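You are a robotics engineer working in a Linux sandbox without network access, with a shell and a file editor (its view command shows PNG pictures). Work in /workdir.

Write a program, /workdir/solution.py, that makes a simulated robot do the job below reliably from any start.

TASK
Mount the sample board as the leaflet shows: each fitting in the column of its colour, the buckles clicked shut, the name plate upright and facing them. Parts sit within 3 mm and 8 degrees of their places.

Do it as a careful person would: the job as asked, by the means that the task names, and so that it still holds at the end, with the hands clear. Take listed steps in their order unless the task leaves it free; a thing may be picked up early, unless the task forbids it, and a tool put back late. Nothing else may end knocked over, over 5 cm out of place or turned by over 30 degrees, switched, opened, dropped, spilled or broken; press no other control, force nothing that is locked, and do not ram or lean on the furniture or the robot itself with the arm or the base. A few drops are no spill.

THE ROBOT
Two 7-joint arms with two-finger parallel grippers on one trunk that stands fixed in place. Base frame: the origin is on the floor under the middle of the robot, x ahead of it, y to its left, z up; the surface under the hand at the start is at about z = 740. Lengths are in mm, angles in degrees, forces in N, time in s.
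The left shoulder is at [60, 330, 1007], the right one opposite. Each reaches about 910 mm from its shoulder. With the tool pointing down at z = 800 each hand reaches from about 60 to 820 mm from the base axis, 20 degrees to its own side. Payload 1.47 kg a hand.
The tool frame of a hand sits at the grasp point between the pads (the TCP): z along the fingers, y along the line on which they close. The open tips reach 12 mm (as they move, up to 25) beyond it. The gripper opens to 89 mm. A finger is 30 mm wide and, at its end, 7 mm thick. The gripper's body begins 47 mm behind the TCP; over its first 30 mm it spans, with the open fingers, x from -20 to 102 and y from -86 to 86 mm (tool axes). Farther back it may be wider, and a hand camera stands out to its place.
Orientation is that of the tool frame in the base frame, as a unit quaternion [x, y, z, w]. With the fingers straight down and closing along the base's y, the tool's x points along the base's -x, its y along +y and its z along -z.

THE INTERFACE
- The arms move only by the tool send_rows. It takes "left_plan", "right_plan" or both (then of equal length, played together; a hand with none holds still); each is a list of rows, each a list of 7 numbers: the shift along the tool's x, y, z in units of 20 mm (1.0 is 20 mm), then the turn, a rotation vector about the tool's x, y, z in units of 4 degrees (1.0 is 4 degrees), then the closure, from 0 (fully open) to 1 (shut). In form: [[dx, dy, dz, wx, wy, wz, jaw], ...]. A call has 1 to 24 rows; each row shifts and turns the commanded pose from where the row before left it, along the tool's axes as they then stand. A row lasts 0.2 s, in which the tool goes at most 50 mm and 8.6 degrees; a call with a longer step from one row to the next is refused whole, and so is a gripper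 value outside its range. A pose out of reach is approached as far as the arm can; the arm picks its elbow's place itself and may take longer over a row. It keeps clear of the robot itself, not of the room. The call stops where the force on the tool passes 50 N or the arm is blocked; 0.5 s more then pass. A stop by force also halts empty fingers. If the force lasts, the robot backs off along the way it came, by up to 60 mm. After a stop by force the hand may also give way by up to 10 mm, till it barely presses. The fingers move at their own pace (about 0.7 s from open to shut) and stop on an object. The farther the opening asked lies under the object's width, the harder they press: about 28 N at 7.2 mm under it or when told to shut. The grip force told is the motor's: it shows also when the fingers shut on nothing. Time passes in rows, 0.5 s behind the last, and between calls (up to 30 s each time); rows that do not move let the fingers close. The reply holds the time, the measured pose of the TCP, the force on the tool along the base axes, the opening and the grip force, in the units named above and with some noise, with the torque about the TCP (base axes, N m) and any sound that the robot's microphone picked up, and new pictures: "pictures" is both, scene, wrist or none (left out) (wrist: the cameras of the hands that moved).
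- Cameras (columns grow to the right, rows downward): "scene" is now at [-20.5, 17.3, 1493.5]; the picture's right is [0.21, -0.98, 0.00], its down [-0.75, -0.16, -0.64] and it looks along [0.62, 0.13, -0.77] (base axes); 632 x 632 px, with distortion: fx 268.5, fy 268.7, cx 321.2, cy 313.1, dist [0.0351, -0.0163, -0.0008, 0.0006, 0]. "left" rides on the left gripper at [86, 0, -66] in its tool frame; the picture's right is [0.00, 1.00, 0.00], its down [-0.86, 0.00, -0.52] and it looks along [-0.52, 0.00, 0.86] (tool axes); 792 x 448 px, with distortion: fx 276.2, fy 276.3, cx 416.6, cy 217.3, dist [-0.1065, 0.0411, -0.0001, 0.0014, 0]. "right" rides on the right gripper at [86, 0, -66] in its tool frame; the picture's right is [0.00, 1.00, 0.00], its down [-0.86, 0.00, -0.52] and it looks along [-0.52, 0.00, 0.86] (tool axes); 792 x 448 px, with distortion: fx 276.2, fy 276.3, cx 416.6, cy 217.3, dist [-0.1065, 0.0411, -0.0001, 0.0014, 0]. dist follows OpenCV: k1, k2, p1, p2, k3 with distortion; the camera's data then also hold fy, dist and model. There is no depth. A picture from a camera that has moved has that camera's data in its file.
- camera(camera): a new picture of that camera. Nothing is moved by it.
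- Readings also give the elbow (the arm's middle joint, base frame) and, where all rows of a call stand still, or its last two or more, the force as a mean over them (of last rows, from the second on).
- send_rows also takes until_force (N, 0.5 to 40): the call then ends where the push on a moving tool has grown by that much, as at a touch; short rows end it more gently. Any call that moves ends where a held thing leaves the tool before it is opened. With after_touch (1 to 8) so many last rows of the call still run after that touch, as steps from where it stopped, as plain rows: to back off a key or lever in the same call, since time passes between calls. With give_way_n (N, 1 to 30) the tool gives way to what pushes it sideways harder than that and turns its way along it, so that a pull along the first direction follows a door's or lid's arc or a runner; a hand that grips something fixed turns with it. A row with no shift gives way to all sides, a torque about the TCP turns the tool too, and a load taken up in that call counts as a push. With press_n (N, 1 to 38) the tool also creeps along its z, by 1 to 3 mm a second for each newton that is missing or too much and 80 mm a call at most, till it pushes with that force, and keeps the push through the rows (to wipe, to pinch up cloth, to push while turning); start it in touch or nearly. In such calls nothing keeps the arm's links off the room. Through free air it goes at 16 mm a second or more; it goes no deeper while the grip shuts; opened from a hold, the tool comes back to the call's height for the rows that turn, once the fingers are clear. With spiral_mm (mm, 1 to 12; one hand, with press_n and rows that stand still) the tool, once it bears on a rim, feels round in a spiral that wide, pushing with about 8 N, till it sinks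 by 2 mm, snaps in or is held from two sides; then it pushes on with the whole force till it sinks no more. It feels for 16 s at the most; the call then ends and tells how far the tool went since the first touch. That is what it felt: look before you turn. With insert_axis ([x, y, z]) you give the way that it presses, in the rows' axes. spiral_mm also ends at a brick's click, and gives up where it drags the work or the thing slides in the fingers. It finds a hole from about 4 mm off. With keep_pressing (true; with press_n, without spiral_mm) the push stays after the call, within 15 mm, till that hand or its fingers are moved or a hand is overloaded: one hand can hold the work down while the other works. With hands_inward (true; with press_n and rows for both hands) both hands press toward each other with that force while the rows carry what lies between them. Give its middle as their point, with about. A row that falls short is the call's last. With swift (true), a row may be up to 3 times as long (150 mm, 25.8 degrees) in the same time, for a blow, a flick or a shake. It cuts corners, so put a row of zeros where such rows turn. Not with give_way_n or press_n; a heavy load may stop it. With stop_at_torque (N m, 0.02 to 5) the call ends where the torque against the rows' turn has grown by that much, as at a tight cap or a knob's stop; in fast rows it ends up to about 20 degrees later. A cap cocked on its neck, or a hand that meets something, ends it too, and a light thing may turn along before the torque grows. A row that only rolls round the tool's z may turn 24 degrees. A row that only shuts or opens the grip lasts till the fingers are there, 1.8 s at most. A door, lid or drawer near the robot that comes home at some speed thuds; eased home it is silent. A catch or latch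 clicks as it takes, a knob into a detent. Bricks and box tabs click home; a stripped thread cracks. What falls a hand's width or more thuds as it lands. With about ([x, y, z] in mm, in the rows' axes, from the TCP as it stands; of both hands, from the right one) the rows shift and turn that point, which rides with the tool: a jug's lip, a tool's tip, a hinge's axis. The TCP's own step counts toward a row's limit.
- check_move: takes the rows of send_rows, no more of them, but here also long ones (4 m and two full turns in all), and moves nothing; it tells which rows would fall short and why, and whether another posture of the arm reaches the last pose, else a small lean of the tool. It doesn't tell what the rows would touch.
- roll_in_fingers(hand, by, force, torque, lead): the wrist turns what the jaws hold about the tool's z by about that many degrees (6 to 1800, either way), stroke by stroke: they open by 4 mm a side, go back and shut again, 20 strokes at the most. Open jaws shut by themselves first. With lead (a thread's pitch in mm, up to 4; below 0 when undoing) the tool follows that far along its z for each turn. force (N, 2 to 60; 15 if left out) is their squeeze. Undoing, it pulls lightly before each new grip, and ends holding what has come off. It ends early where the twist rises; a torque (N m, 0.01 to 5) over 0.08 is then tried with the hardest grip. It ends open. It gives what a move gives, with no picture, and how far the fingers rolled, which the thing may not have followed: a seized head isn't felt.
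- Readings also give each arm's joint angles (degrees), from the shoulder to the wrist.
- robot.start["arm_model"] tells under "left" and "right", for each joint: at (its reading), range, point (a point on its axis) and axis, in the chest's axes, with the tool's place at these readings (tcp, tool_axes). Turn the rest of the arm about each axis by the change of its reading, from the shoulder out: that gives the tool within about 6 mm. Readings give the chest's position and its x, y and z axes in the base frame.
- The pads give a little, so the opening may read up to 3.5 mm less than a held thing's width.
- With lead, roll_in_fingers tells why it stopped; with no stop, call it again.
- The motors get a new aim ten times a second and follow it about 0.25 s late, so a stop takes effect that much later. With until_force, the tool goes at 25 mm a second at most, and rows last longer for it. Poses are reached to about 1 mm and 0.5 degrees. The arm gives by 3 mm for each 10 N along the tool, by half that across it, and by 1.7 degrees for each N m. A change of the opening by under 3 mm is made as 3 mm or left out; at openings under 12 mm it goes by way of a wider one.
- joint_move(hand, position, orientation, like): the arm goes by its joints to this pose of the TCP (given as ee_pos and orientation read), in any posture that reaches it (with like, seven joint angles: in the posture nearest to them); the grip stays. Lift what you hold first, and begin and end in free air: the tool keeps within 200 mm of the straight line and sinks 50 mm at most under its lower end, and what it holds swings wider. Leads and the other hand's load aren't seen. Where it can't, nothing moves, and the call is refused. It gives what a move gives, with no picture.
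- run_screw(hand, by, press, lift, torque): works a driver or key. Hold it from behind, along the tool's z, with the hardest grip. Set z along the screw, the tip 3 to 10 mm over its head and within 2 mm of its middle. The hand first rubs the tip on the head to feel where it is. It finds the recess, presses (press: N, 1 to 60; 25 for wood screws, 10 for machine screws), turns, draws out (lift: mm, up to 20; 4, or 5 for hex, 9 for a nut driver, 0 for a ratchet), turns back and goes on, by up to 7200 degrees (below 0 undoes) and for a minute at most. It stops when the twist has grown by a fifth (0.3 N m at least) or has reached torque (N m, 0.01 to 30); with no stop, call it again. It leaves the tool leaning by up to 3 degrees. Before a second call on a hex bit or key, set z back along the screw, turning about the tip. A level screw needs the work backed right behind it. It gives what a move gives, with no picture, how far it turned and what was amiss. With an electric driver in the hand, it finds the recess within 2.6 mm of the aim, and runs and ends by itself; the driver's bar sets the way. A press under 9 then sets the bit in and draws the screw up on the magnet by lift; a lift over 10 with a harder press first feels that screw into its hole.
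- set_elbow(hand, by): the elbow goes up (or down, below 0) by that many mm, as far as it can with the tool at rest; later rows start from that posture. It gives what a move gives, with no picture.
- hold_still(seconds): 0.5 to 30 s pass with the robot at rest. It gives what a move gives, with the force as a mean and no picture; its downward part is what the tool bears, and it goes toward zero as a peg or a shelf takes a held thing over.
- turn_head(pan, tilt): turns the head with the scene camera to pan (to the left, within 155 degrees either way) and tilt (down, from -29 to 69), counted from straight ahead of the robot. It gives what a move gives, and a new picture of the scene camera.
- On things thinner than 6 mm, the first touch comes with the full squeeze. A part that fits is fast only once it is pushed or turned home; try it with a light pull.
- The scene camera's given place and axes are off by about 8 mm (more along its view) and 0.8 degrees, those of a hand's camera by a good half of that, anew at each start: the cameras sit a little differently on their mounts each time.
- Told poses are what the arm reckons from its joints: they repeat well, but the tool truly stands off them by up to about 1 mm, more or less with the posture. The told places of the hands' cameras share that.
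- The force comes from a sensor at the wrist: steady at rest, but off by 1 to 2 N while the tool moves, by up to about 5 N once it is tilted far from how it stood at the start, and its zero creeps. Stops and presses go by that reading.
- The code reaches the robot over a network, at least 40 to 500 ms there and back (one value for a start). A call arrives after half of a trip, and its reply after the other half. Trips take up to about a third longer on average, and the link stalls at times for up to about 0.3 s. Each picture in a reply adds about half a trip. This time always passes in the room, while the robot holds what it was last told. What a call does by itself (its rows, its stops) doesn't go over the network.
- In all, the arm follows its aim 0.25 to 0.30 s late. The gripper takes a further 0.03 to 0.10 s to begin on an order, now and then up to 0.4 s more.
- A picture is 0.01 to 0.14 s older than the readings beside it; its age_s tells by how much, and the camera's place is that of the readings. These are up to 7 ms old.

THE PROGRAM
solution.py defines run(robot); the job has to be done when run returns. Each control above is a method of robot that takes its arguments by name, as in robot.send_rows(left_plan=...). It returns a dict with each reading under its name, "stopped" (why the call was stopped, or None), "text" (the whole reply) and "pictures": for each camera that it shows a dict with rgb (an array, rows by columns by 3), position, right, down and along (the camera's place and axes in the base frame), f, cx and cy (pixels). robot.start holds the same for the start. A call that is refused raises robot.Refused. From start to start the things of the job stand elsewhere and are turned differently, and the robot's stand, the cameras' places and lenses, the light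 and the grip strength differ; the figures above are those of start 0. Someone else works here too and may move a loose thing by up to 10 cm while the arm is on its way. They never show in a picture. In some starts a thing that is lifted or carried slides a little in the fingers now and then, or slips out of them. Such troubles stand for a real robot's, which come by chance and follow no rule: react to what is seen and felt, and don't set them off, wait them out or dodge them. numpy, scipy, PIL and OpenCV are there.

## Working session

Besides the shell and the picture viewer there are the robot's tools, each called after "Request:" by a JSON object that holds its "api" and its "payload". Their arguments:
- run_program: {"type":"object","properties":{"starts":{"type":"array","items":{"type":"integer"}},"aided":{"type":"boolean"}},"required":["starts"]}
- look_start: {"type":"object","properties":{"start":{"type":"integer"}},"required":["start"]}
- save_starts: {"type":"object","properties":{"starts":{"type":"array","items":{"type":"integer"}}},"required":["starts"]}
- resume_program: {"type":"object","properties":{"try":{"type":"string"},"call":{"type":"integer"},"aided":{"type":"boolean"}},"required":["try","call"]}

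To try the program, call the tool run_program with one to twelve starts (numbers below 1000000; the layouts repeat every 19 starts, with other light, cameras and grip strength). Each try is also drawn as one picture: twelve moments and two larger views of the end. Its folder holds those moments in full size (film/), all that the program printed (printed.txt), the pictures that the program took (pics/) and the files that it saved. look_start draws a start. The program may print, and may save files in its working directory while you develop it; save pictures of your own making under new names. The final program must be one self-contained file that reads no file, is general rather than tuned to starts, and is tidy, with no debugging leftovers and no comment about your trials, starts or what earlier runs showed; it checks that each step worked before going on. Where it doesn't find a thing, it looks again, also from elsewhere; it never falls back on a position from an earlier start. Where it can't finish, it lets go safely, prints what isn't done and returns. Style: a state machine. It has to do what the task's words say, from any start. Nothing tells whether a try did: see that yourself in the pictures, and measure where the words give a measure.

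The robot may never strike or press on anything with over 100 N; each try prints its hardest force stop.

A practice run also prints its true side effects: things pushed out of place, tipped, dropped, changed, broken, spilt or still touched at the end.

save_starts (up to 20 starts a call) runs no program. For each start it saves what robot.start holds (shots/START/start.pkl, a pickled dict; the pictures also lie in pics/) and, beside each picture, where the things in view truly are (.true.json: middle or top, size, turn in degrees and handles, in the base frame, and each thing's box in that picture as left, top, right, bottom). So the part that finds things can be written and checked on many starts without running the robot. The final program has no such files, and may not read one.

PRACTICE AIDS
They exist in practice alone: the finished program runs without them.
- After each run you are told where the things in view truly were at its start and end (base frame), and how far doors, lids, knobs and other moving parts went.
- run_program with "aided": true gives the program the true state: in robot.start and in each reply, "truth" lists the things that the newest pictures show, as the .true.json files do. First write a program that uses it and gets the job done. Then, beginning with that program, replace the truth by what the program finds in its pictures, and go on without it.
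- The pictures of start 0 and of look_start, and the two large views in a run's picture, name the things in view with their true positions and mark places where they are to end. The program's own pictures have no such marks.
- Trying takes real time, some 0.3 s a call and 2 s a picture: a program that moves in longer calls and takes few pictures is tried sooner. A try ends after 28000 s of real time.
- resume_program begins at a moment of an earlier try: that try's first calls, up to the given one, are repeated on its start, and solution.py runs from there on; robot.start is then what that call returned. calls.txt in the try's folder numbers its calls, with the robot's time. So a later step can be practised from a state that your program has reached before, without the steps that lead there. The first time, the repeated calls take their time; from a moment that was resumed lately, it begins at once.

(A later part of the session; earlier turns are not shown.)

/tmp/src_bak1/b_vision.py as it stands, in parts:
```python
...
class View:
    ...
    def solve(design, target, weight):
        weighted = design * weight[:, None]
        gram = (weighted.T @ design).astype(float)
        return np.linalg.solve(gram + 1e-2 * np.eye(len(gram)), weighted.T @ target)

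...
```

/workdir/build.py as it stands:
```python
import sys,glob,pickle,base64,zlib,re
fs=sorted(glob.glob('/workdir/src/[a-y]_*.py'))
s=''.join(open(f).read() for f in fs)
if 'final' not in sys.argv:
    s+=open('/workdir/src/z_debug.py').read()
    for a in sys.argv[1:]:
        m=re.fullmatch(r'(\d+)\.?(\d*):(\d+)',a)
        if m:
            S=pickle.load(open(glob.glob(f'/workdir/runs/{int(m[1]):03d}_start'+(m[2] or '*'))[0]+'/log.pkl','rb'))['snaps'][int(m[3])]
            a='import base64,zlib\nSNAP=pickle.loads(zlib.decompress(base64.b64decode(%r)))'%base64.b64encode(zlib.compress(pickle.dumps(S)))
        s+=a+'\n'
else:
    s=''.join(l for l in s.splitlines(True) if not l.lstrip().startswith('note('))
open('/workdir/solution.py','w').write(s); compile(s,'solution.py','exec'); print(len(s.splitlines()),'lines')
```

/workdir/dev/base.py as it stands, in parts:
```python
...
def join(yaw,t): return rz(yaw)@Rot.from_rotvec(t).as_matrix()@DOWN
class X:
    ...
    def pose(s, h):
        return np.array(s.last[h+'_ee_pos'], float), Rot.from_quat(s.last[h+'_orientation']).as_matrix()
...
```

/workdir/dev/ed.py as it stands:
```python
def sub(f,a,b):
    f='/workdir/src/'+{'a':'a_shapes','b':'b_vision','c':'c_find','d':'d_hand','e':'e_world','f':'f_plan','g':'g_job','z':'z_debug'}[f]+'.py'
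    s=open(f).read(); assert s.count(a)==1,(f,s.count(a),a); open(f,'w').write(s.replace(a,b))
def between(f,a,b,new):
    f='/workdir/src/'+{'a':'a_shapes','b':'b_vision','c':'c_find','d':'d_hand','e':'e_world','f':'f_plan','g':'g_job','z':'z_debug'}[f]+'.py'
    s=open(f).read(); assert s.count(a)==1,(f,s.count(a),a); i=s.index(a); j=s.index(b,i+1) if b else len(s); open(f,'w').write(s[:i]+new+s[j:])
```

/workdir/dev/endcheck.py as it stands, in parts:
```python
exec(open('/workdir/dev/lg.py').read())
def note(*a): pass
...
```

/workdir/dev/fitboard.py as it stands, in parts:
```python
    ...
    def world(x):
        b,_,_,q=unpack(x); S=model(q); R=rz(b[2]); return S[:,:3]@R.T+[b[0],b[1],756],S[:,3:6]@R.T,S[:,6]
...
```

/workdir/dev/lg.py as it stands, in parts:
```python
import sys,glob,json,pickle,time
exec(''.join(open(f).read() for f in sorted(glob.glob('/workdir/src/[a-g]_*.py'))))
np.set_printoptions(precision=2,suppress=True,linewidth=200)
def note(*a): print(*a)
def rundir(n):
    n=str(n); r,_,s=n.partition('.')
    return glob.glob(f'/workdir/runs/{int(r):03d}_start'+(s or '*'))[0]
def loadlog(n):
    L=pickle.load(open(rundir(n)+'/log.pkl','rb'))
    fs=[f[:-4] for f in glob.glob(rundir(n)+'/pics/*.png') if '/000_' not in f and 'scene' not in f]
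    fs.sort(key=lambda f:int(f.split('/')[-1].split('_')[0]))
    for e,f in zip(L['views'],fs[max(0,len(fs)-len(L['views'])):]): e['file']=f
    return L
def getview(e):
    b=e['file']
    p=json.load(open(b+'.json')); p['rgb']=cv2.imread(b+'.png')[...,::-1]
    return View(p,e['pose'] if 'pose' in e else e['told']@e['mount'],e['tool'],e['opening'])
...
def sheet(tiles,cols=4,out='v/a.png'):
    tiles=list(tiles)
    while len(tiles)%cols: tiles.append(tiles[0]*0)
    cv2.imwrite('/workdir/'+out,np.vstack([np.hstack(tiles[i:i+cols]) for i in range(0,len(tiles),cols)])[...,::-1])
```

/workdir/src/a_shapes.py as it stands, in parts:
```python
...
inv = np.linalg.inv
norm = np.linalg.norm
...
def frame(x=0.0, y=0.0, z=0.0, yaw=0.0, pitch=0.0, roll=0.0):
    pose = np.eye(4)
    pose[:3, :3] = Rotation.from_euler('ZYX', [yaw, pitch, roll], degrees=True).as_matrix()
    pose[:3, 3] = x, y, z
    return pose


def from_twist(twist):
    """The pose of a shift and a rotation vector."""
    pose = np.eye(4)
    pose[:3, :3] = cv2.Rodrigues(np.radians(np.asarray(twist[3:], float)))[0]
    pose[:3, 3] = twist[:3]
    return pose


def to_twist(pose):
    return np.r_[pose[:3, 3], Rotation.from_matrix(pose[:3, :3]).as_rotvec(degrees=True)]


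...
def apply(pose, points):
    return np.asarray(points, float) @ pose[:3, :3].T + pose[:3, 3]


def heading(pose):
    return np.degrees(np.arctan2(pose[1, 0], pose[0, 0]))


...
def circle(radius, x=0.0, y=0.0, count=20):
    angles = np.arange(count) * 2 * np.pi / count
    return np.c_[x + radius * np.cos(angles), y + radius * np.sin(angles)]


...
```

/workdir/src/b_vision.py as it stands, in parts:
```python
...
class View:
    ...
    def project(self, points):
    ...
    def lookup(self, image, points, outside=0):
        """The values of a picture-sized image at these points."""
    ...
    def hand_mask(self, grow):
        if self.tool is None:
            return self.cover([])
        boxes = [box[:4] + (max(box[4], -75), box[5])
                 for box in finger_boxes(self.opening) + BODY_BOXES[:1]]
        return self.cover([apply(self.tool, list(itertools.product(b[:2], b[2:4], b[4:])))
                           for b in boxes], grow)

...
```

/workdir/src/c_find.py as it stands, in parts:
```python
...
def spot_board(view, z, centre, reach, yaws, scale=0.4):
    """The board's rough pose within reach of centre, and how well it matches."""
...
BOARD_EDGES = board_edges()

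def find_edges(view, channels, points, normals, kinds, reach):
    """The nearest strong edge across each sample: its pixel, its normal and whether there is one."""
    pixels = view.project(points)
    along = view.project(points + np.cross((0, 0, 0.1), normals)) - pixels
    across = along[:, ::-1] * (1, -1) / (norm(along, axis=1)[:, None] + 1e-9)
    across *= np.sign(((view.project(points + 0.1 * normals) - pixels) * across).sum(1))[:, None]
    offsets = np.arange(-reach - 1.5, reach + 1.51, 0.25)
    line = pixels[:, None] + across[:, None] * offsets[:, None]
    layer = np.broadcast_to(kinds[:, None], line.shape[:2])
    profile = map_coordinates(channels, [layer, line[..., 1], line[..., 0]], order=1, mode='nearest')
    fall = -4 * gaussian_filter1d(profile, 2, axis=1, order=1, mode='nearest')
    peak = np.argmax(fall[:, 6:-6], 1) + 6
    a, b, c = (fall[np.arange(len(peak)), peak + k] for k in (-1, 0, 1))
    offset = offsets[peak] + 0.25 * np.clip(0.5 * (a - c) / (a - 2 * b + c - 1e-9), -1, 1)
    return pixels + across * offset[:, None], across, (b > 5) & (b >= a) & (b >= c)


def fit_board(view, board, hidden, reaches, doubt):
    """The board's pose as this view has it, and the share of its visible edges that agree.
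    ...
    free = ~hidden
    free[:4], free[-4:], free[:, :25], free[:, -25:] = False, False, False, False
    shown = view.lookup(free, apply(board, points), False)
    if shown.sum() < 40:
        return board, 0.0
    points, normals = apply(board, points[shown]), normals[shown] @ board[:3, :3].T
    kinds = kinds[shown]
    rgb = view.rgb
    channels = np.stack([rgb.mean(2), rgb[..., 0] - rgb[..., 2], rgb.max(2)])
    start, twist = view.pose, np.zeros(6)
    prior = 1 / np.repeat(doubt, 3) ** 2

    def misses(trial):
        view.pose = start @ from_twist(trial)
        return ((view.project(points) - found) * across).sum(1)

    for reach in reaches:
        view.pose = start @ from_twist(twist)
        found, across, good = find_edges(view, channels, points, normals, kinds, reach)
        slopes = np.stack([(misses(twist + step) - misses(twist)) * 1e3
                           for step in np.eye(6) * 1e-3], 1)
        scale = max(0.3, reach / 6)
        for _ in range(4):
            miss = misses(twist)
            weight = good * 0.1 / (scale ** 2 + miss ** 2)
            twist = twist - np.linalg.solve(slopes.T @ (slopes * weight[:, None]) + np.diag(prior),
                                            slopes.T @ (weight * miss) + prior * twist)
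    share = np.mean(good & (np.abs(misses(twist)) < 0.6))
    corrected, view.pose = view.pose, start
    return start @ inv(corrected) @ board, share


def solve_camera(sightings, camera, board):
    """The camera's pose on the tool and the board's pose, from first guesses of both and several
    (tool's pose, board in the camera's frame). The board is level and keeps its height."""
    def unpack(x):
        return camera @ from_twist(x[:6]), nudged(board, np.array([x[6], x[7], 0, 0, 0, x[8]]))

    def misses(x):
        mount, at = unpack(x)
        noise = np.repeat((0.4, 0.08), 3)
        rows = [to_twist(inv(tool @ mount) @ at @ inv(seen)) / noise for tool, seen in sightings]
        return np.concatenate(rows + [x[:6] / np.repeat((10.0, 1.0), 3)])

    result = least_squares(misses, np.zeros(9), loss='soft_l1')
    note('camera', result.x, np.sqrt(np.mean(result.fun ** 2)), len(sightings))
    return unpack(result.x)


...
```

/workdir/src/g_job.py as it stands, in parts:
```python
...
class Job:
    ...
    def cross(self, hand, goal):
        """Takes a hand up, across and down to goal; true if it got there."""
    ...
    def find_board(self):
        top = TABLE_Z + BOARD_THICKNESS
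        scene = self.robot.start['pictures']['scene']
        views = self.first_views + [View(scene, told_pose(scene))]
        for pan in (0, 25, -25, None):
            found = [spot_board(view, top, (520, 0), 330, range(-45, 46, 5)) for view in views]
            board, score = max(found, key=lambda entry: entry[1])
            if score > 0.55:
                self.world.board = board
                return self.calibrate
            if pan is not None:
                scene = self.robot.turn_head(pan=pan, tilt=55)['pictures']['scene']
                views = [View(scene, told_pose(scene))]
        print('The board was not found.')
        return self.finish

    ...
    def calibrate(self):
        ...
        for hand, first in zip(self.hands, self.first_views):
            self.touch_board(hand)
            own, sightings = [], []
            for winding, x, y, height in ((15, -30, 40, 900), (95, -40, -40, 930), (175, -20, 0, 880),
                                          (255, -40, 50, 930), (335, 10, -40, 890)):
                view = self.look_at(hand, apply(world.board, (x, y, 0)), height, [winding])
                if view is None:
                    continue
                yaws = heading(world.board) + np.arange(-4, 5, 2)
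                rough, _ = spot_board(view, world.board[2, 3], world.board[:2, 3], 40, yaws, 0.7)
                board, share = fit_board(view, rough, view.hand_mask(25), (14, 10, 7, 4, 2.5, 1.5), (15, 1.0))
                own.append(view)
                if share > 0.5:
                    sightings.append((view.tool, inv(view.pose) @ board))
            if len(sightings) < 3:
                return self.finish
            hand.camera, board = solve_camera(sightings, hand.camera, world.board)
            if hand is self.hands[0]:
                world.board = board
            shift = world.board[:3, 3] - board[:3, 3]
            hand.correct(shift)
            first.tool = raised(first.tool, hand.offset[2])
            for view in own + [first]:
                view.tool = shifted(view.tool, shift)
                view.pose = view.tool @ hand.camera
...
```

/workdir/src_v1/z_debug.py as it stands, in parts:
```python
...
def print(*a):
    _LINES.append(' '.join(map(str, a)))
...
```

View /workdir/v/a.png

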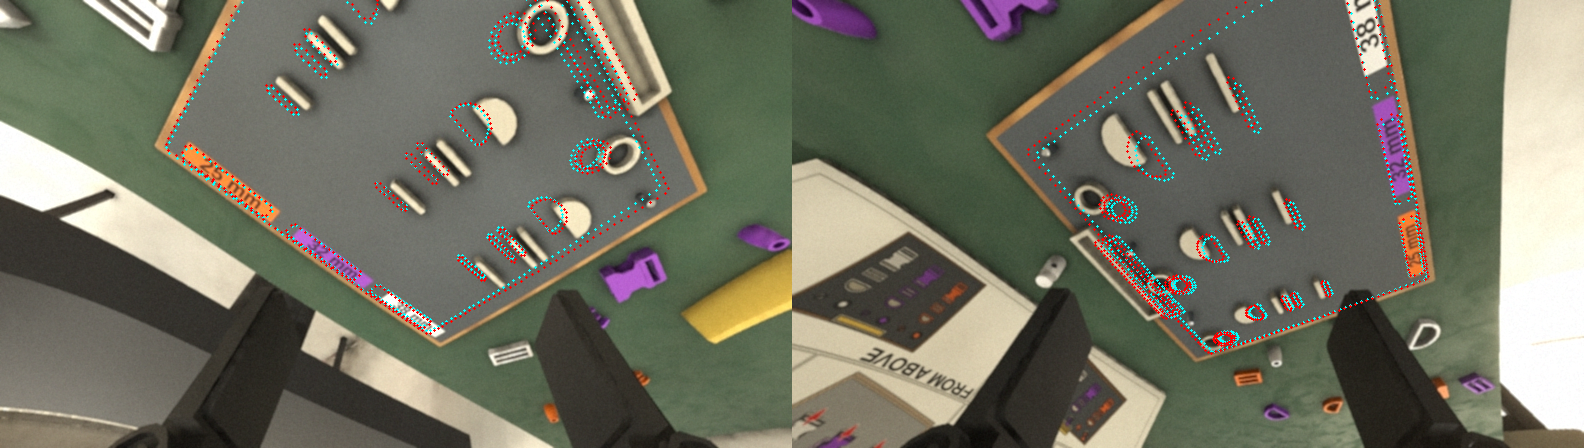

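```bash
cd /workdir && python - <<'E'
exec(open('/workdir/dev/ed.py').read())
sub('c',"""def solve_camera(""","""def first_fit(view, board):
    \"\"\"Like fit_board, for a camera that may stand well off its pose, most of all along its view.\"\"\"
    fits = []
    for nearer in (0, 8, -8, 16, -16, 24, -24):
        yaws = heading(board) + np.arange(-4, 5, 2)
        rough, _ = spot_board(view, board[2, 3] + nearer, board[:2, 3], 40, yaws, 0.7)
        fits.append(fit_board(view, rough, view.hand_mask(25), (14, 10, 7, 4, 2.5, 1.5), (15, 1.0)))
        if fits[-1][1] > 0.7:
            break
    return max(fits, key=lambda fit: fit[1])


def solve_camera(""")
sub('g',"""                yaws = heading(world.board) + np.arange(-4, 5, 2)
                rough, _ = spot_board(view, world.board[2, 3], world.board[:2, 3], 40, yaws, 0.7)
                board, share = fit_board(view, rough, view.hand_mask(25), (14, 10, 7, 4, 2.5, 1.5), (15, 1.0))
""","""                board, share = first_fit(view, world.board)
""")
E
cat > /tmp/z.py <<'E'
src=''.join(open(f).read() for f in sorted(__import__('glob').glob('/workdir/src/[a-g]_*.py')))
exec(open('/workdir/dev/lg.py').read())
def variant(*subs):
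    s=src
    for a,b in subs: assert a in s,a; s=s.replace(a,b)
    g={'note':lambda *a:g.__setitem__('last',a)}; exec(s,g); return g
C=("rgb.max(2)])","2 * rgb.max(2) - rgb.min(2)])")
V={'old':variant(),'chroma':variant(C)}
for n,hand in [('44.243','left'),('42.512','right')]:
    L=loadlog(n)
    es=[e for e in L['views'] if e['state']=='calibrate' and e['hand']==hand]
    for name,g in V.items():
      for dz in ((0,) if n=='44.243' or name=='chroma' else (0,10,-40)):
        S=[];sh=[]
        for e in es:
            v=getview(e); v.pose=v.pose@frame(z=-dz); B=e['board']
            b,s=g['first_fit'](v,B); S.append((v.tool,inv(v.pose)@b)); sh.append(s)
            if n=='44.243': print('    ',to_twist(b),s)
        cam,b=g['solve_camera'](S,inv(v.tool)@v.pose,B)
        print(n,dz,f" | {name} share {np.array(sh)} rms {g['last'][2]:.2f} x {g['last'][1]} b {to_twist(b)[[0,1,5]]}")
E
python /tmp/z.py
```

```text
     [584.37 -28.24 758.35  -0.24   0.03  -0.05] 0.2676056338028169
     [584.6  -32.92 756.03  -0.95   0.41  -0.15] 0.3615257048092869
     [586.22 -31.84 754.69  -0.76  -0.2    0.21] 0.33865248226950356
     [586.01 -30.16 755.05   0.38   0.09  -0.22] 0.26580226904376014
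     [587.11 -29.43 754.77   0.13   1.49  -0.35] 0.3096085409252669
44.243 0  | old share [0.27 0.36 0.34 0.27 0.31] rms 4.02 x [-5.38 -0.48 -0.28 -0.63  1.33 -1.7  -0.55  6.67  2.02] b [586.95 -28.33   2.02]
     [584.37 -28.22 758.32  -0.26   0.03  -0.05] 0.2685025817555938
     [587.38 -28.13 749.42  -0.69  -0.81  -0.18] 0.3907380607814761
     [586.36 -31.65 754.53  -1.09  -0.47   0.15] 0.31382978723404253
     [585.63 -31.2  751.59  -0.69   0.    -0.03] 0.34789391575663026
     [587.74 -29.69 750.95  -0.29  -0.07  -0.3 ] 0.3676222596964587
44.243 0  | chroma share [0.27 0.39 0.31 0.35 0.37] rms 5.71 x [-0.16  0.72 -5.31  0.06 -0.17  0.48 -1.96  7.96 -0.7 ] b [585.54 -27.04  -0.7 ]
42.512 0  | old share [0.9  0.87 0.86 0.8  0.79] rms 0.97 x [ 2.31 -1.33 14.95  0.77 -0.41 -0.26  0.3   0.46 -0.18] b [537.69  70.29   0.1 ]
42.512 10  | old share [0.9  0.87 0.85 0.8  0.79] rms 1.01 x [ 2.31 -1.35 24.94  0.76 -0.42 -0.25  0.33  0.48 -0.19] b [537.73  70.31   0.09]
42.512 -40  | old share [0.88 0.87 0.85 0.87 0.79] rms 1.09 x [  2.27  -1.28 -25.02   0.8   -0.39  -0.28   0.25   0.49  -0.14] b [537.64  70.32   0.13]
42.512 0  | chroma share [0.9  0.87 0.86 0.81 0.79] rms 0.97 x [ 2.28 -1.36 14.94  0.76 -0.4  -0.26  0.29  0.47 -0.17] b [537.68  70.29   0.11]
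```

```bash
cd /workdir && cat > /tmp/x.py <<'E'
exec(open('/workdir/dev/lg.py').read())
L=loadlog('44.243'); tiles=[]
for e in L['views'][2:4]:
    v=getview(e); B=e['board']
    board, share = first_fit(v,B)
    im=cv2.resize(np.clip((v.rgb-120)*1.9,0,255).astype(np.uint8),None,fx=2,fy=2,interpolation=cv2.INTER_CUBIC)
    for p in v.project(apply(board,BOARD_EDGES[0])): cv2.circle(im,tuple(int(round(a)) for a in (p+.5)*2-.5),1,(255,0,0),-1)
    tiles.append(im[:720,200:1500])
sheet(tiles,1)
print(cv2.imread(rundir('44.243')+'/pics/000_right.png').mean(),cv2.imread(rundir('44.243')+'/pics/000_left.png').mean(),cv2.imread(rundir('44.243')+'/pics/000_scene.png').mean())
E
python /tmp/x.py
```

```text
115.62348653950217 219.42370505651755 124.1759400202959
```

View /workdir/v/a.png

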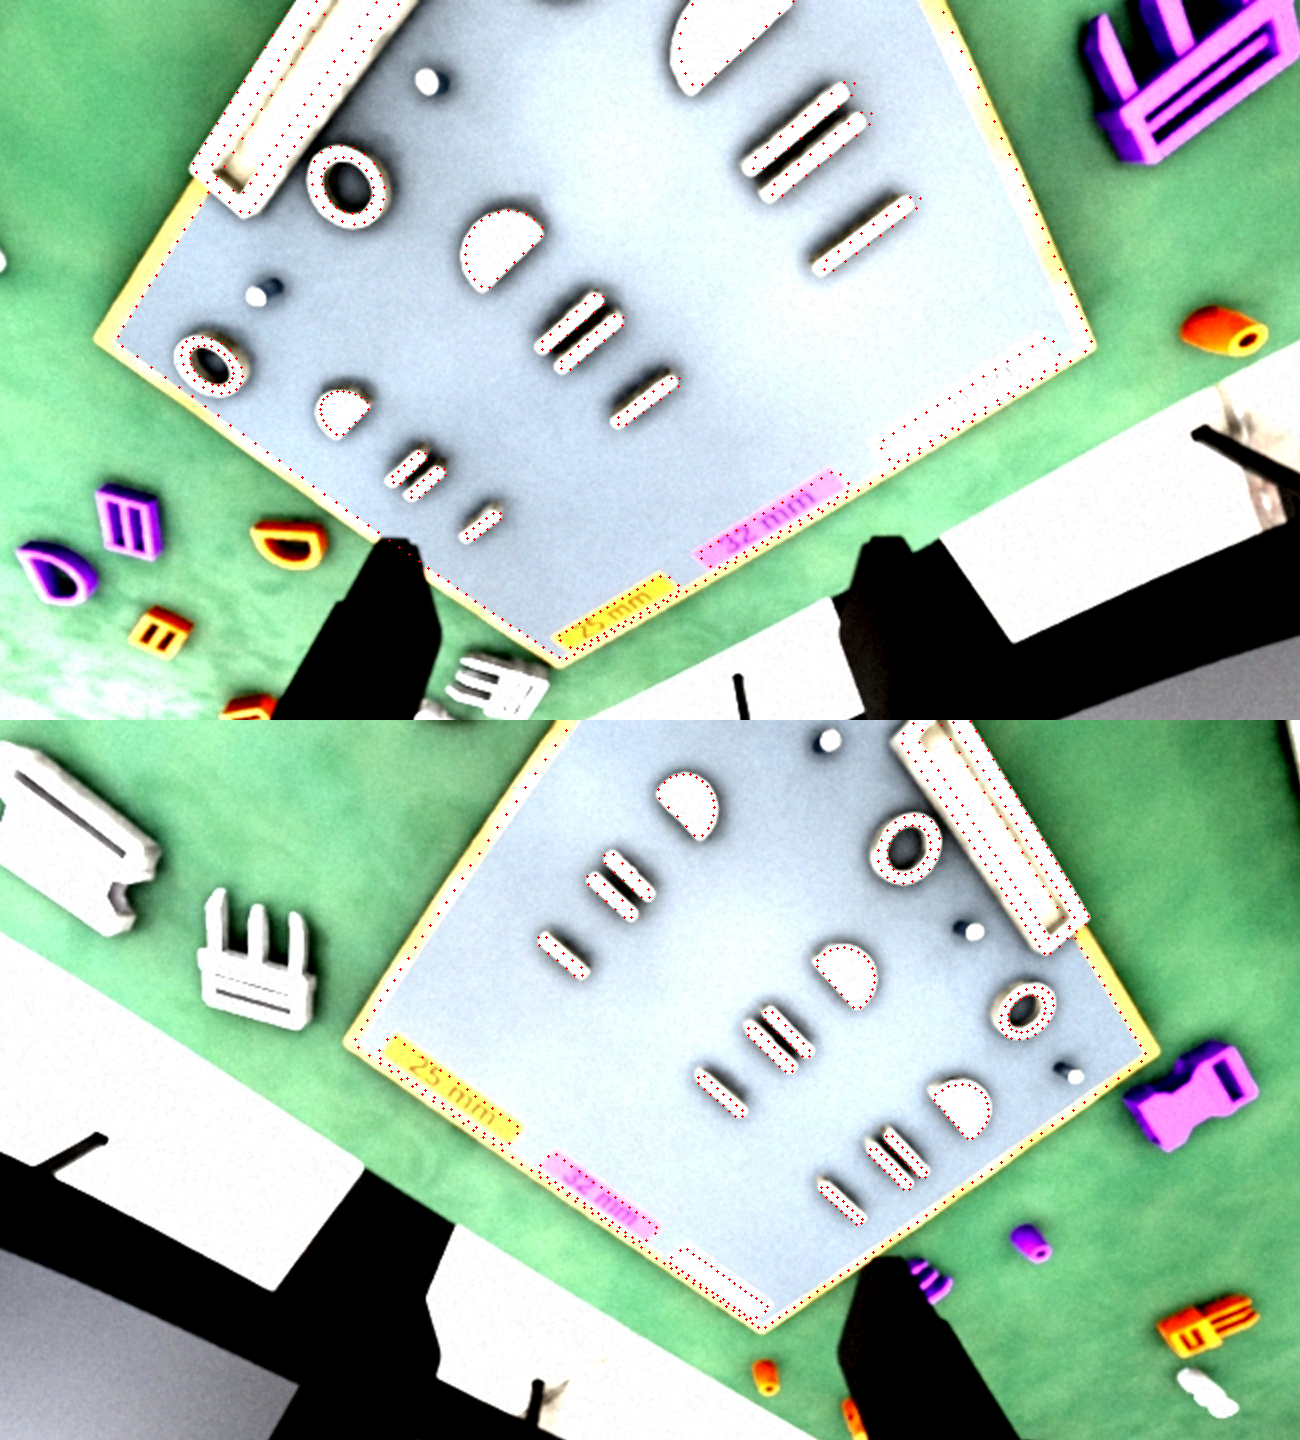

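```bash
cd /workdir && cat > /tmp/z.py <<'E'
src=''.join(open(f).read() for f in sorted(__import__('glob').glob('/workdir/src/[a-g]_*.py')))
exec(open('/workdir/dev/lg.py').read())
def variant(*subs):
    s=src
    for a,b in subs: assert a in s,a; s=s.replace(a,b)
    g={'note':lambda *a:g.__setitem__('last',a)}; exec(s,g); return g
C=("rgb.max(2)])","2 * rgb.max(2) - rgb.min(2)])")
SW=[("start, twist = view.pose, np.zeros(6)","start, twist = view.pose, np.zeros(9)"),
("prior = 1 / np.repeat(doubt, 3) ** 2","prior = 1 / np.repeat((*doubt, 0.7), 3) ** 2"),
("view.pose = start @ from_twist(trial)\n        return ((view.project(points) - found) * across).sum(1)","view.pose = start @ from_twist(trial[:6])\n        return ((view.project(points) - found) * across).sum(1) + trial[6:][kinds]"),
("view.pose = start @ from_twist(twist)\n        found, across, good = find_edges(view, channels, points, normals, kinds, reach)","view.pose = start @ from_twist(twist[:6])\n        found, across, good = find_edges(view, channels, points, normals, kinds, reach, twist[6:][kinds])"),
("np.eye(6) * 1e-3","np.eye(9) * 1e-3"),
("kinds, reach):","kinds, reach, swell):"),
("    offsets = np.arange(-reach - 1.5","    pixels = pixels + across * swell[:, None]\n    offsets = np.arange(-reach - 1.5"),
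("    corrected, view.pose = view.pose, start","    note(twist[6:])\n    corrected, view.pose = view.pose, start")]
V={'old':variant(),'swell':variant(*SW),'both':variant(C,*SW),'both2':variant(C,*SW,('(b > 5)','(b > 2.5)'))}
for n,hand in [('44.243','left')]+[(n,h) for n in ('44.315','44.513','42.515','44.241','44.262','42.519') for h in ('left','right')]:
    L=loadlog(n)
    es=[e for e in L['views'] if e['state']=='calibrate' and e['hand']==hand]
    for name,g in V.items():
        if n!='44.243' and name in ('swell','both'): continue
        S=[];sh=[]
        for e in es:
            v=getview(e); B=e['board']
            b,s=g['first_fit'](v,B); S.append((v.tool,inv(v.pose)@b)); sh.append(s)
        sw=g.get('last') if name!='old' else ''
        cam,b=g['solve_camera'](S,inv(v.tool)@v.pose,B)
        print(n,hand[0],f"{name} share {np.array(sh)} rms {g['last'][2]:.2f} x {g['last'][1][:6]} b {to_twist(b)[[0,1,5]]}",sw)
E
python /tmp/z.py
```

```text
44.243 l old share [0.27 0.36 0.34 0.27 0.31] rms 4.02 x [-5.38 -0.48 -0.28 -0.63  1.33 -1.7 ] b [586.95 -28.33   2.02] 
44.243 l swell share [0.42 0.66 0.59 0.59 0.7 ] rms 3.33 x [ 0.56 -0.11 -3.34 -0.16 -0.44  1.  ] b [588.14 -30.48  -1.11] (array([ 0.9 ,  0.29, -0.1 ]),)
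44.243 l both share [0.42 0.73 0.64 0.67 0.72] rms 3.27 x [ 0.52  0.21 -3.68 -0.24 -0.44  0.97] b [587.69 -30.04  -1.07] (array([ 1.36,  0.74, -0.03]),)
44.243 l both2 share [0.45 0.74 0.65 0.67 0.74] rms 3.23 x [ 0.35  0.2  -3.67 -0.23 -0.38  0.92] b [587.73 -30.    -1.  ] (array([ 1.37,  0.67, -0.03]),)
44.315 l old share [0.85 0.89 0.86 0.88 0.77] rms 0.79 x [ 0.36  1.49 -2.53  0.04  0.7  -0.33] b [487.42 120.12   0.38] 
44.315 l both2 share [0.96 0.93 0.91 0.93 0.89] rms 0.59 x [ 0.85  1.67 -2.38  0.1   0.54 -0.06] b [487.14 120.19   0.06] (array([0.33, 0.27, 0.42]),)
44.315 r old share [0.95 0.96 0.91 0.92 0.87] rms 0.51 x [-2.25  1.28 -2.62  0.    0.15  0.05] b [487.65 120.05   0.18] 
44.315 r both2 share [0.95 0.96 0.92 0.94 0.91] rms 0.50 x [-2.28  1.29 -2.5   0.01  0.16  0.06] b [487.55 120.13   0.16] (array([0.13, 0.29, 0.08]),)
44.513 l old share [0.94 0.9  0.88 0.89 0.86] rms 1.73 x [ 0.61 -5.61  0.69 -0.24  0.25 -0.55] b [587.63  70.42   0.46] 
44.513 l both2 share [0.96 0.95 0.9  0.93 0.89] rms 1.76 x [ 0.88 -5.48  0.81 -0.18  0.17 -0.39] b [587.46  70.46   0.27] (array([0.12, 0.29, 0.1 ]),)
44.513 r old share [0.97 0.94 0.92 0.95 0.94] rms 0.59 x [  2.45  -3.41 -11.19   0.05  -0.29  -0.07] b [587.34  70.5    0.2 ] 
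44.513 r both2 share [0.98 0.95 0.9  0.95 0.93] rms 0.61 x [  2.47  -3.45 -11.1    0.04  -0.29  -0.03] b [587.31  70.53   0.16] (array([0.06, 0.2 , 0.04]),)
42.515 l old share [0.96 0.94 0.92 0.93 0.89] rms 1.46 x [ 0.61 -1.16  2.34  0.42  0.25 -0.58] b [587.51  70.93   0.34] 
42.515 l both2 share [0.96 0.95 0.91 0.93 0.9 ] rms 1.46 x [ 0.8  -1.11  2.45  0.43  0.18 -0.48] b [587.45  70.94   0.21] (array([0.03, 0.17, 0.01]),)
42.515 r old share [0.96 0.94 0.91 0.92 0.91] rms 0.69 x [-2.62 -1.18  4.73 -0.65  0.25 -0.66] b [587.51  69.85   0.08] 
42.515 r both2 share [0.96 0.94 0.92 0.94 0.93] rms 0.66 x [-2.65 -1.22  4.82 -0.65  0.26 -0.65] b [587.48  69.92   0.07] (array([0.11, 0.25, 0.09]),)
44.241 l old share [0.93 0.86 0.87 0.87 0.81] rms 0.71 x [ 0.18 -4.02  3.   -0.63  0.22  0.14] b [587.43 -79.65   0.34] 
44.241 l both2 share [0.96 0.93 0.91 0.92 0.88] rms 0.68 x [ 0.58 -3.86  3.08 -0.56  0.08  0.35] b [587.29 -79.72   0.09] (array([0.25, 0.28, 0.16]),)
44.241 r old share [0.95 0.86 0.88 0.88 0.9 ] rms 1.21 x [ 2.34  2.93 12.36 -0.14  0.01 -0.17] b [587.74 -79.35   0.23] 
44.241 r both2 share [0.97 0.87 0.9  0.9  0.92] rms 1.19 x [ 2.34  2.9  12.45 -0.14  0.01 -0.13] b [587.73 -79.3    0.18] (array([0.08, 0.29, 0.04]),)
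44.262 l old share [0.94 0.95 0.86 0.94 0.86] rms 0.74 x [-1.73  3.88 11.23 -0.18  0.11 -0.02] b [588.23 -28.26   0.5 ] 
44.262 l both2 share [0.96 0.95 0.89 0.92 0.9 ] rms 0.84 x [-1.56  3.95 11.3  -0.16  0.06  0.1 ] b [588.13 -28.19   0.37] (array([0.16, 0.21, 0.32]),)
44.262 r old share [0.96 0.94 0.94 0.94 0.91] rms 0.86 x [-0.58 -0.73 -7.1  -0.   -0.39 -0.18] b [586.46 -28.81   0.24] 
44.262 r both2 share [0.97 0.94 0.93 0.96 0.93] rms 0.78 x [-0.58 -0.82 -6.98 -0.01 -0.42 -0.11] b [586.44 -28.76   0.17] (array([0.1 , 0.29, 0.12]),)
42.519 l old share [0.89 0.8  0.85 0.82 0.76] rms 0.70 x [ 1.01  1.65  2.9  -0.11  0.26 -0.32] b [437.23 120.48   0.5 ] 
42.519 l both2 share [0.96 0.94 0.9  0.92 0.9 ] rms 0.55 x [ 1.73  2.    3.05 -0.    0.01  0.1 ] b [436.93 120.34   0.02] (array([0.39, 0.23, 0.18]),)
42.519 r old share [0.96 0.96 0.88 0.94 0.87] rms 0.67 x [-0.01  3.28  2.24 -0.13  0.16 -0.29] b [436.78 120.85   0.05] 
42.519 r both2 share [0.97 0.97 0.91 0.95 0.93] rms 0.61 x [-0.02  3.3   2.36 -0.13  0.14 -0.24] b [436.73 120.92  -0.  ] (array([0.19, 0.31, 0.1 ]),)
```

```bash
cd /workdir && python - <<'E'
exec(open('/workdir/dev/ed.py').read())
between('c','def find_edges(','def first_fit(','''def find_edges(view, channels, points, normals, kinds, reach, swell):
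    """The nearest strong edge across each sample: its pixel, its normal and whether there is one."""
    pixels = view.project(points)
    along = view.project(points + np.cross((0, 0, 0.1), normals)) - pixels
    across = along[:, ::-1] * (1, -1) / (norm(along, axis=1)[:, None] + 1e-9)
    across *= np.sign(((view.project(points + 0.1 * normals) - pixels) * across).sum(1))[:, None]
    pixels += across * swell[kinds, None]
    offsets = np.arange(-reach - 1.5, reach + 1.51, 0.25)
    line = pixels[:, None] + across[:, None] * offsets[:, None]
    layer = np.broadcast_to(kinds[:, None], line.shape[:2])
    profile = map_coordinates(channels, [layer, line[..., 1], line[..., 0]], order=1, mode='nearest')
    fall = -4 * gaussian_filter1d(profile, 2, axis=1, order=1, mode='nearest')
    peak = np.argmax(fall[:, 6:-6], 1) + 6
    a, b, c = (fall[np.arange(len(peak)), peak + k] for k in (-1, 0, 1))
    offset = offsets[peak] + 0.25 * np.clip(0.5 * (a - c) / (a - 2 * b + c - 1e-9), -1, 1)
    return pixels + across * offset[:, None], across, (b > 5) & (b >= a) & (b >= c)


def fit_board(view, board, hidden, reaches, doubt):
    """The board's pose as this view has it, and the share of its visible edges that agree.
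    doubt: how far (mm, degrees) the camera may stand off its pose. The unknowns are the camera's
    twist and, for each channel, by how many pixels bright things look swollen."""
    points, normals, kinds = BOARD_EDGES
    free = ~hidden
    free[:4], free[-4:], free[:, :25], free[:, -25:] = False, False, False, False
    shown = view.lookup(free, apply(board, points), False)
    if shown.sum() < 40:
        return board, 0.0
    points, normals = apply(board, points[shown]), normals[shown] @ board[:3, :3].T
    kinds = kinds[shown]
    rgb = view.rgb
    channels = np.stack([rgb.mean(2), rgb[..., 0] - rgb[..., 2], 2 * rgb.max(2) - rgb.min(2)])
    start, unknowns = view.pose, np.zeros(9)
    prior = 1 / np.repeat((*doubt, 0.7), 3) ** 2

    def misses(trial):
        view.pose = start @ from_twist(trial[:6])
        return ((view.project(points) - found) * across).sum(1) + trial[6:][kinds]

    for reach in reaches:
        view.pose = start @ from_twist(unknowns[:6])
        found, across, good = find_edges(view, channels, points, normals, kinds, reach, unknowns[6:])
        slopes = np.stack([(misses(unknowns + step) - misses(unknowns)) * 1e3
                           for step in np.eye(9) * 1e-3], 1)
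        scale = max(0.3, reach / 6)
        for _ in range(4):
            miss = misses(unknowns)
            weight = good * 0.1 / (scale ** 2 + miss ** 2)
            unknowns = unknowns - np.linalg.solve(slopes.T @ (slopes * weight[:, None]) + np.diag(prior),
                                                  slopes.T @ (weight * miss) + prior * unknowns)
    share = np.mean(good & (np.abs(misses(unknowns)) < 0.6))
    corrected, view.pose = view.pose, start
    return start @ inv(corrected) @ board, share


''')
E
python build.py
```

```text
2568 lines
```

Request:
{"api": "run_program", "payload": {"starts": [243,604,605]}}

```text
start 243: the program ran to its end; ended at 1011 s after 601 calls; force stops 0; side effects: none; picture: runs/045_start243/film.png
truly, at the start (base frame, mm): orange buckle housing middle [531.0, 335.0, 746.0], turned -114.0 degrees; orange strap slider middle [622.0, 298.0, 744.0], turned -85.0 degrees; orange strap ring middle [605.0, 168.0, 744.0], turned 47.0 degrees; orange barrel lock middle [439.0, -315.0, 755.0], turned -165.0 degrees; orange cord end middle [423.0, -225.0, 749.0], turned -85.0 degrees; purple buckle housing middle [724.0, -226.0, 746.0], turned -90.0 degrees; purple strap slider middle [671.0, 223.0, 744.0], turned 118.0 degrees; purple strap ring middle [680.0, 292.0, 744.0], turned 127.0 degrees; purple barrel lock middle [493.0, -495.0, 755.0], turned 170.0 degrees; purple cord end middle [616.0, -254.0, 749.0], turned -163.0 degrees; white buckle housing middle [452.0, 250.0, 746.0], turned -93.0 degrees; white strap slider middle [507.0, -314.0, 744.0], turned -54.0 degrees; white strap ring middle [814.0, 416.0, 744.0], turned -160.0 degrees; white barrel lock middle [636.0, -497.0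, 755.0], turned -113.0 degrees; white cord end middle [769.0, 130.0, 749.0], turned -127.0 degrees; name plate middle [832.0, -318.0, 756.0], turned -174.0 degrees
truly, at the end (base frame, mm): orange buckle housing middle [544.0, 65.0, 762.0], turned -90.0 degrees; orange strap slider middle [595.0, 65.0, 760.0], turned -90.0 degrees; orange strap ring middle [634.0, 65.0, 760.0], turned -90.0 degrees; orange barrel lock middle [679.0, 87.0, 771.0], turned 90.0 degrees; orange cord end middle [680.0, 43.0, 765.0], turned -71.0 degrees; purple buckle housing middle [543.0, -29.0, 762.0], turned -90.0 degrees; purple strap slider middle [594.0, -30.0, 760.0], turned 89.0 degrees; purple strap ring middle [636.0, -30.0, 760.0], turned -90.0 degrees; purple barrel lock middle [680.0, -8.0, 771.0], turned -88.0 degrees; purple cord end middle [680.0, -51.0, 765.0], turned -147.0 degrees; white buckle housing middle [544.0, -126.0, 762.0], turned -90.0 degrees; white strap slider middle [595.0, -125.0, 760.0], turned 90.0 degrees; white strap ring middle [637.0, -125.0, 760.0], turned -90.0 degrees; white barrel lock middle [680.0, -103.0, 771.0], turned 88.0 degrees; white cord end middle [680.0, -146.0, 765.0], turned -67.0 degrees; name plate middle [709.0, -29.0, 773.0], turned -90.0 degrees
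unmounted: [] snaps 3

start 604: the program ran to its end; ended at 901 s after 526 calls; force stops 0; side effects: none; picture: runs/045_start604/film.png
truly, at the start (base frame, mm): orange buckle housing middle [531.0, 335.0, 746.0], turned -114.0 degrees; orange strap slider middle [622.0, 298.0, 744.0], turned -85.0 degrees; orange strap ring middle [605.0, 168.0, 744.0], turned 47.0 degrees; orange barrel lock middle [439.0, -315.0, 755.0], turned -165.0 degrees; orange cord end middle [423.0, -225.0, 749.0], turned -85.0 degrees; purple buckle housing middle [724.0, -226.0, 746.0], turned -90.0 degrees; purple strap slider middle [671.0, 223.0, 744.0], turned 118.0 degrees; purple strap ring middle [680.0, 292.0, 744.0], turned 127.0 degrees; purple barrel lock middle [493.0, -495.0, 755.0], turned 170.0 degrees; purple cord end middle [616.0, -254.0, 749.0], turned -163.0 degrees; white buckle housing middle [452.0, 250.0, 746.0], turned -93.0 degrees; white strap slider middle [507.0, -314.0, 744.0], turned -54.0 degrees; white strap ring middle [814.0, 416.0, 744.0], turned -160.0 degrees; white barrel lock middle [636.0, -497.0, 755.0], turned -113.0 degrees; white cord end middle [769.0, 130.0, 749.0], turned -127.0 degrees; name plate middle [832.0, -318.0, 756.0], turned -174.0 degrees
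truly, at the end (base frame, mm): orange buckle housing middle [543.0, 65.0, 762.0], turned -90.0 degrees; orange strap slider middle [595.0, 65.0, 760.0], turned -90.0 degrees; orange strap ring middle [635.0, 65.0, 760.0], turned -90.0 degrees; orange barrel lock middle [680.0, 87.0, 771.0], turned 91.0 degrees; orange cord end middle [680.0, 43.0, 765.0], turned -70.0 degrees; purple buckle housing middle [543.0, -30.0, 762.0], turned -90.0 degrees; purple strap slider middle [595.0, -30.0, 760.0], turned 90.0 degrees; purple strap ring middle [636.0, -29.0, 760.0], turned -90.0 degrees; purple barrel lock middle [681.0, -8.0, 771.0], turned -89.0 degrees; purple cord end middle [680.0, -52.0, 765.0], turned -148.0 degrees; white buckle housing middle [543.0, -125.0, 762.0], turned -90.0 degrees; white strap slider middle [595.0, -124.0, 760.0], turned 90.0 degrees; white strap ring middle [637.0, -125.0, 760.0], turned -90.0 degrees; white barrel lock middle [679.0, -103.0, 771.0], turned 89.0 degrees; white cord end middle [681.0, -146.0, 765.0], turned -67.0 degrees; name plate middle [708.0, -30.0, 773.0], turned -90.0 degrees
unmounted: [] snaps 3

start 605: the program ran to its end; ended at 987 s after 518 calls; force stops 0; side effects: none; picture: runs/045_start605/film.png
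truly, at the start (base frame, mm): orange buckle housing middle [422.0, 330.0, 746.0], turned -72.0 degrees; orange strap slider middle [424.0, 391.0, 744.0], turned -63.0 degrees; orange strap ring middle [268.0, 219.0, 744.0], turned 115.0 degrees; orange barrel lock middle [543.0, -261.0, 755.0], turned 47.0 degrees; orange cord end middle [454.0, -288.0, 749.0], turned 64.0 degrees; purple buckle housing middle [491.0, -195.0, 746.0], turned -79.0 degrees; purple strap slider middle [472.0, 240.0, 744.0], turned -144.0 degrees; purple strap ring middle [581.0, 235.0, 744.0], turned -53.0 degrees; purple barrel lock middle [272.0, -114.0, 755.0], turned 146.0 degrees; purple cord end middle [578.0, -170.0, 749.0], turned -103.0 degrees; white buckle housing middle [338.0, 370.0, 746.0], turned -111.0 degrees; white strap slider middle [375.0, -362.0, 744.0], turned -33.0 degrees; white strap ring middle [532.0, 335.0, 744.0], turned -64.0 degrees; white barrel lock middle [506.0, -420.0, 755.0], turned 13.0 degrees; white cord end middle [427.0, 498.0, 749.0], turned 54.0 degrees; name plate middle [332.0, -472.0, 756.0], turned -1.0 degrees
truly, at the end (base frame, mm): orange buckle housing middle [392.0, 115.0, 762.0], turned -90.0 degrees; orange strap slider middle [444.0, 115.0, 760.0], turned -90.0 degrees; orange strap ring middle [484.0, 115.0, 760.0], turned -89.0 degrees; orange barrel lock middle [530.0, 137.0, 771.0], turned 94.0 degrees; orange cord end middle [530.0, 94.0, 765.0], turned 101.0 degrees; purple buckle housing middle [393.0, 21.0, 762.0], turned -90.0 degrees; purple strap slider middle [445.0, 21.0, 760.0], turned 90.0 degrees; purple strap ring middle [485.0, 20.0, 760.0], turned -90.0 degrees; purple barrel lock middle [531.0,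 42.0, 771.0], turned -89.0 degrees; purple cord end middle [530.0, -2.0, 765.0], turned -88.0 degrees; white buckle housing middle [394.0, -74.0, 762.0], turned -90.0 degrees; white strap slider middle [445.0, -75.0, 760.0], turned 90.0 degrees; white strap ring middle [486.0, -75.0, 760.0], turned -90.0 degrees; white barrel lock middle [530.0, -52.0, 771.0], turned 89.0 degrees; white cord end middle [530.0, -97.0, 765.0], turned -7.0 degrees; name plate middle [558.0, 21.0, 773.0], turned -90.0 degrees
unmounted: [] snaps 3
```

```bash
cd /workdir && ls && ls runs | tail -8 && md5sum *.py && wc -l src/*.py && cat build.py
```

```text
build.py
dev
final_solution.py
pics
runs
shots
solution.py
src
src_before_tidy
src_v1
start0
v
044_start262
044_start315
044_start335
044_start513
044_start603
045_start243
045_start604
045_start605
7815b1a74d38cec753b71936e997769c  build.py
c6552c48b52ff14b056409fb844fdd39  final_solution.py
f57654ac35ca1103e80f654c03c0ee06  solution.py
   330 src/a_shapes.py
   240 src/b_vision.py
   296 src/c_find.py
   239 src/d_hand.py
   552 src/e_world.py
   321 src/f_plan.py
   514 src/g_job.py
    76 src/z_debug.py
  2568 total
import sys,glob,pickle,base64,zlib,re
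fs=sorted(glob.glob('/workdir/src/[a-y]_*.py'))
s=''.join(open(f).read() for f in fs)
if 'final' not in sys.argv:
    s+=open('/workdir/src/z_debug.py').read()
    for a in sys.argv[1:]:
        m=re.fullmatch(r'(\d+)\.?(\d*):(\d+)',a)
        if m:
            S=pickle.load(open(glob.glob(f'/workdir/runs/{int(m[1]):03d}_start'+(m[2] or '*'))[0]+'/log.pkl','rb'))['snaps'][int(m[3])]
            a='import base64,zlib\nSNAP=pickle.loads(zlib.decompress(base64.b64decode(%r)))'%base64.b64encode(zlib.compress(pickle.dumps(S)))
        s+=a+'\n'
else:
    s=''.join(l for l in s.splitlines(True) if not l.lstrip().startswith('note('))
open('/workdir/solution.py','w').write(s); compile(s,'solution.py','exec'); print(len(s.splitlines()),'lines')
```

```bash
cd /workdir && python build.py && cat dev/sumr.sh
```

```text
2568 lines
#!/bin/bash
# usage: sumr.sh rundir
for d in "$@"; do f=$d/log.txt; [ -f $f ] || f=$d/printed.txt
echo "== $d"; grep "STOP\|SHORT\|SOUND\|REFUSED\|search \|RELAY\|slipped\|put_aside\|regroup\|Traceback\|Error\|mounted\|failed\|pinned\|INJECTED" $f | grep -v "SOUND.*snap" | cut -c1-170
echo "pecks: $(grep -c seated $f) approaches: $(grep -c '] t=.* approach' $f) grasps: $(grep -c '] t=.* grasp' $f) slid: $(grep -c 'slid ' $f) snaps: $(grep -c 'SOUND.*snap' $f) last: $(grep '] t=' $f | tail -1 | cut -c1-40)"; done
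```

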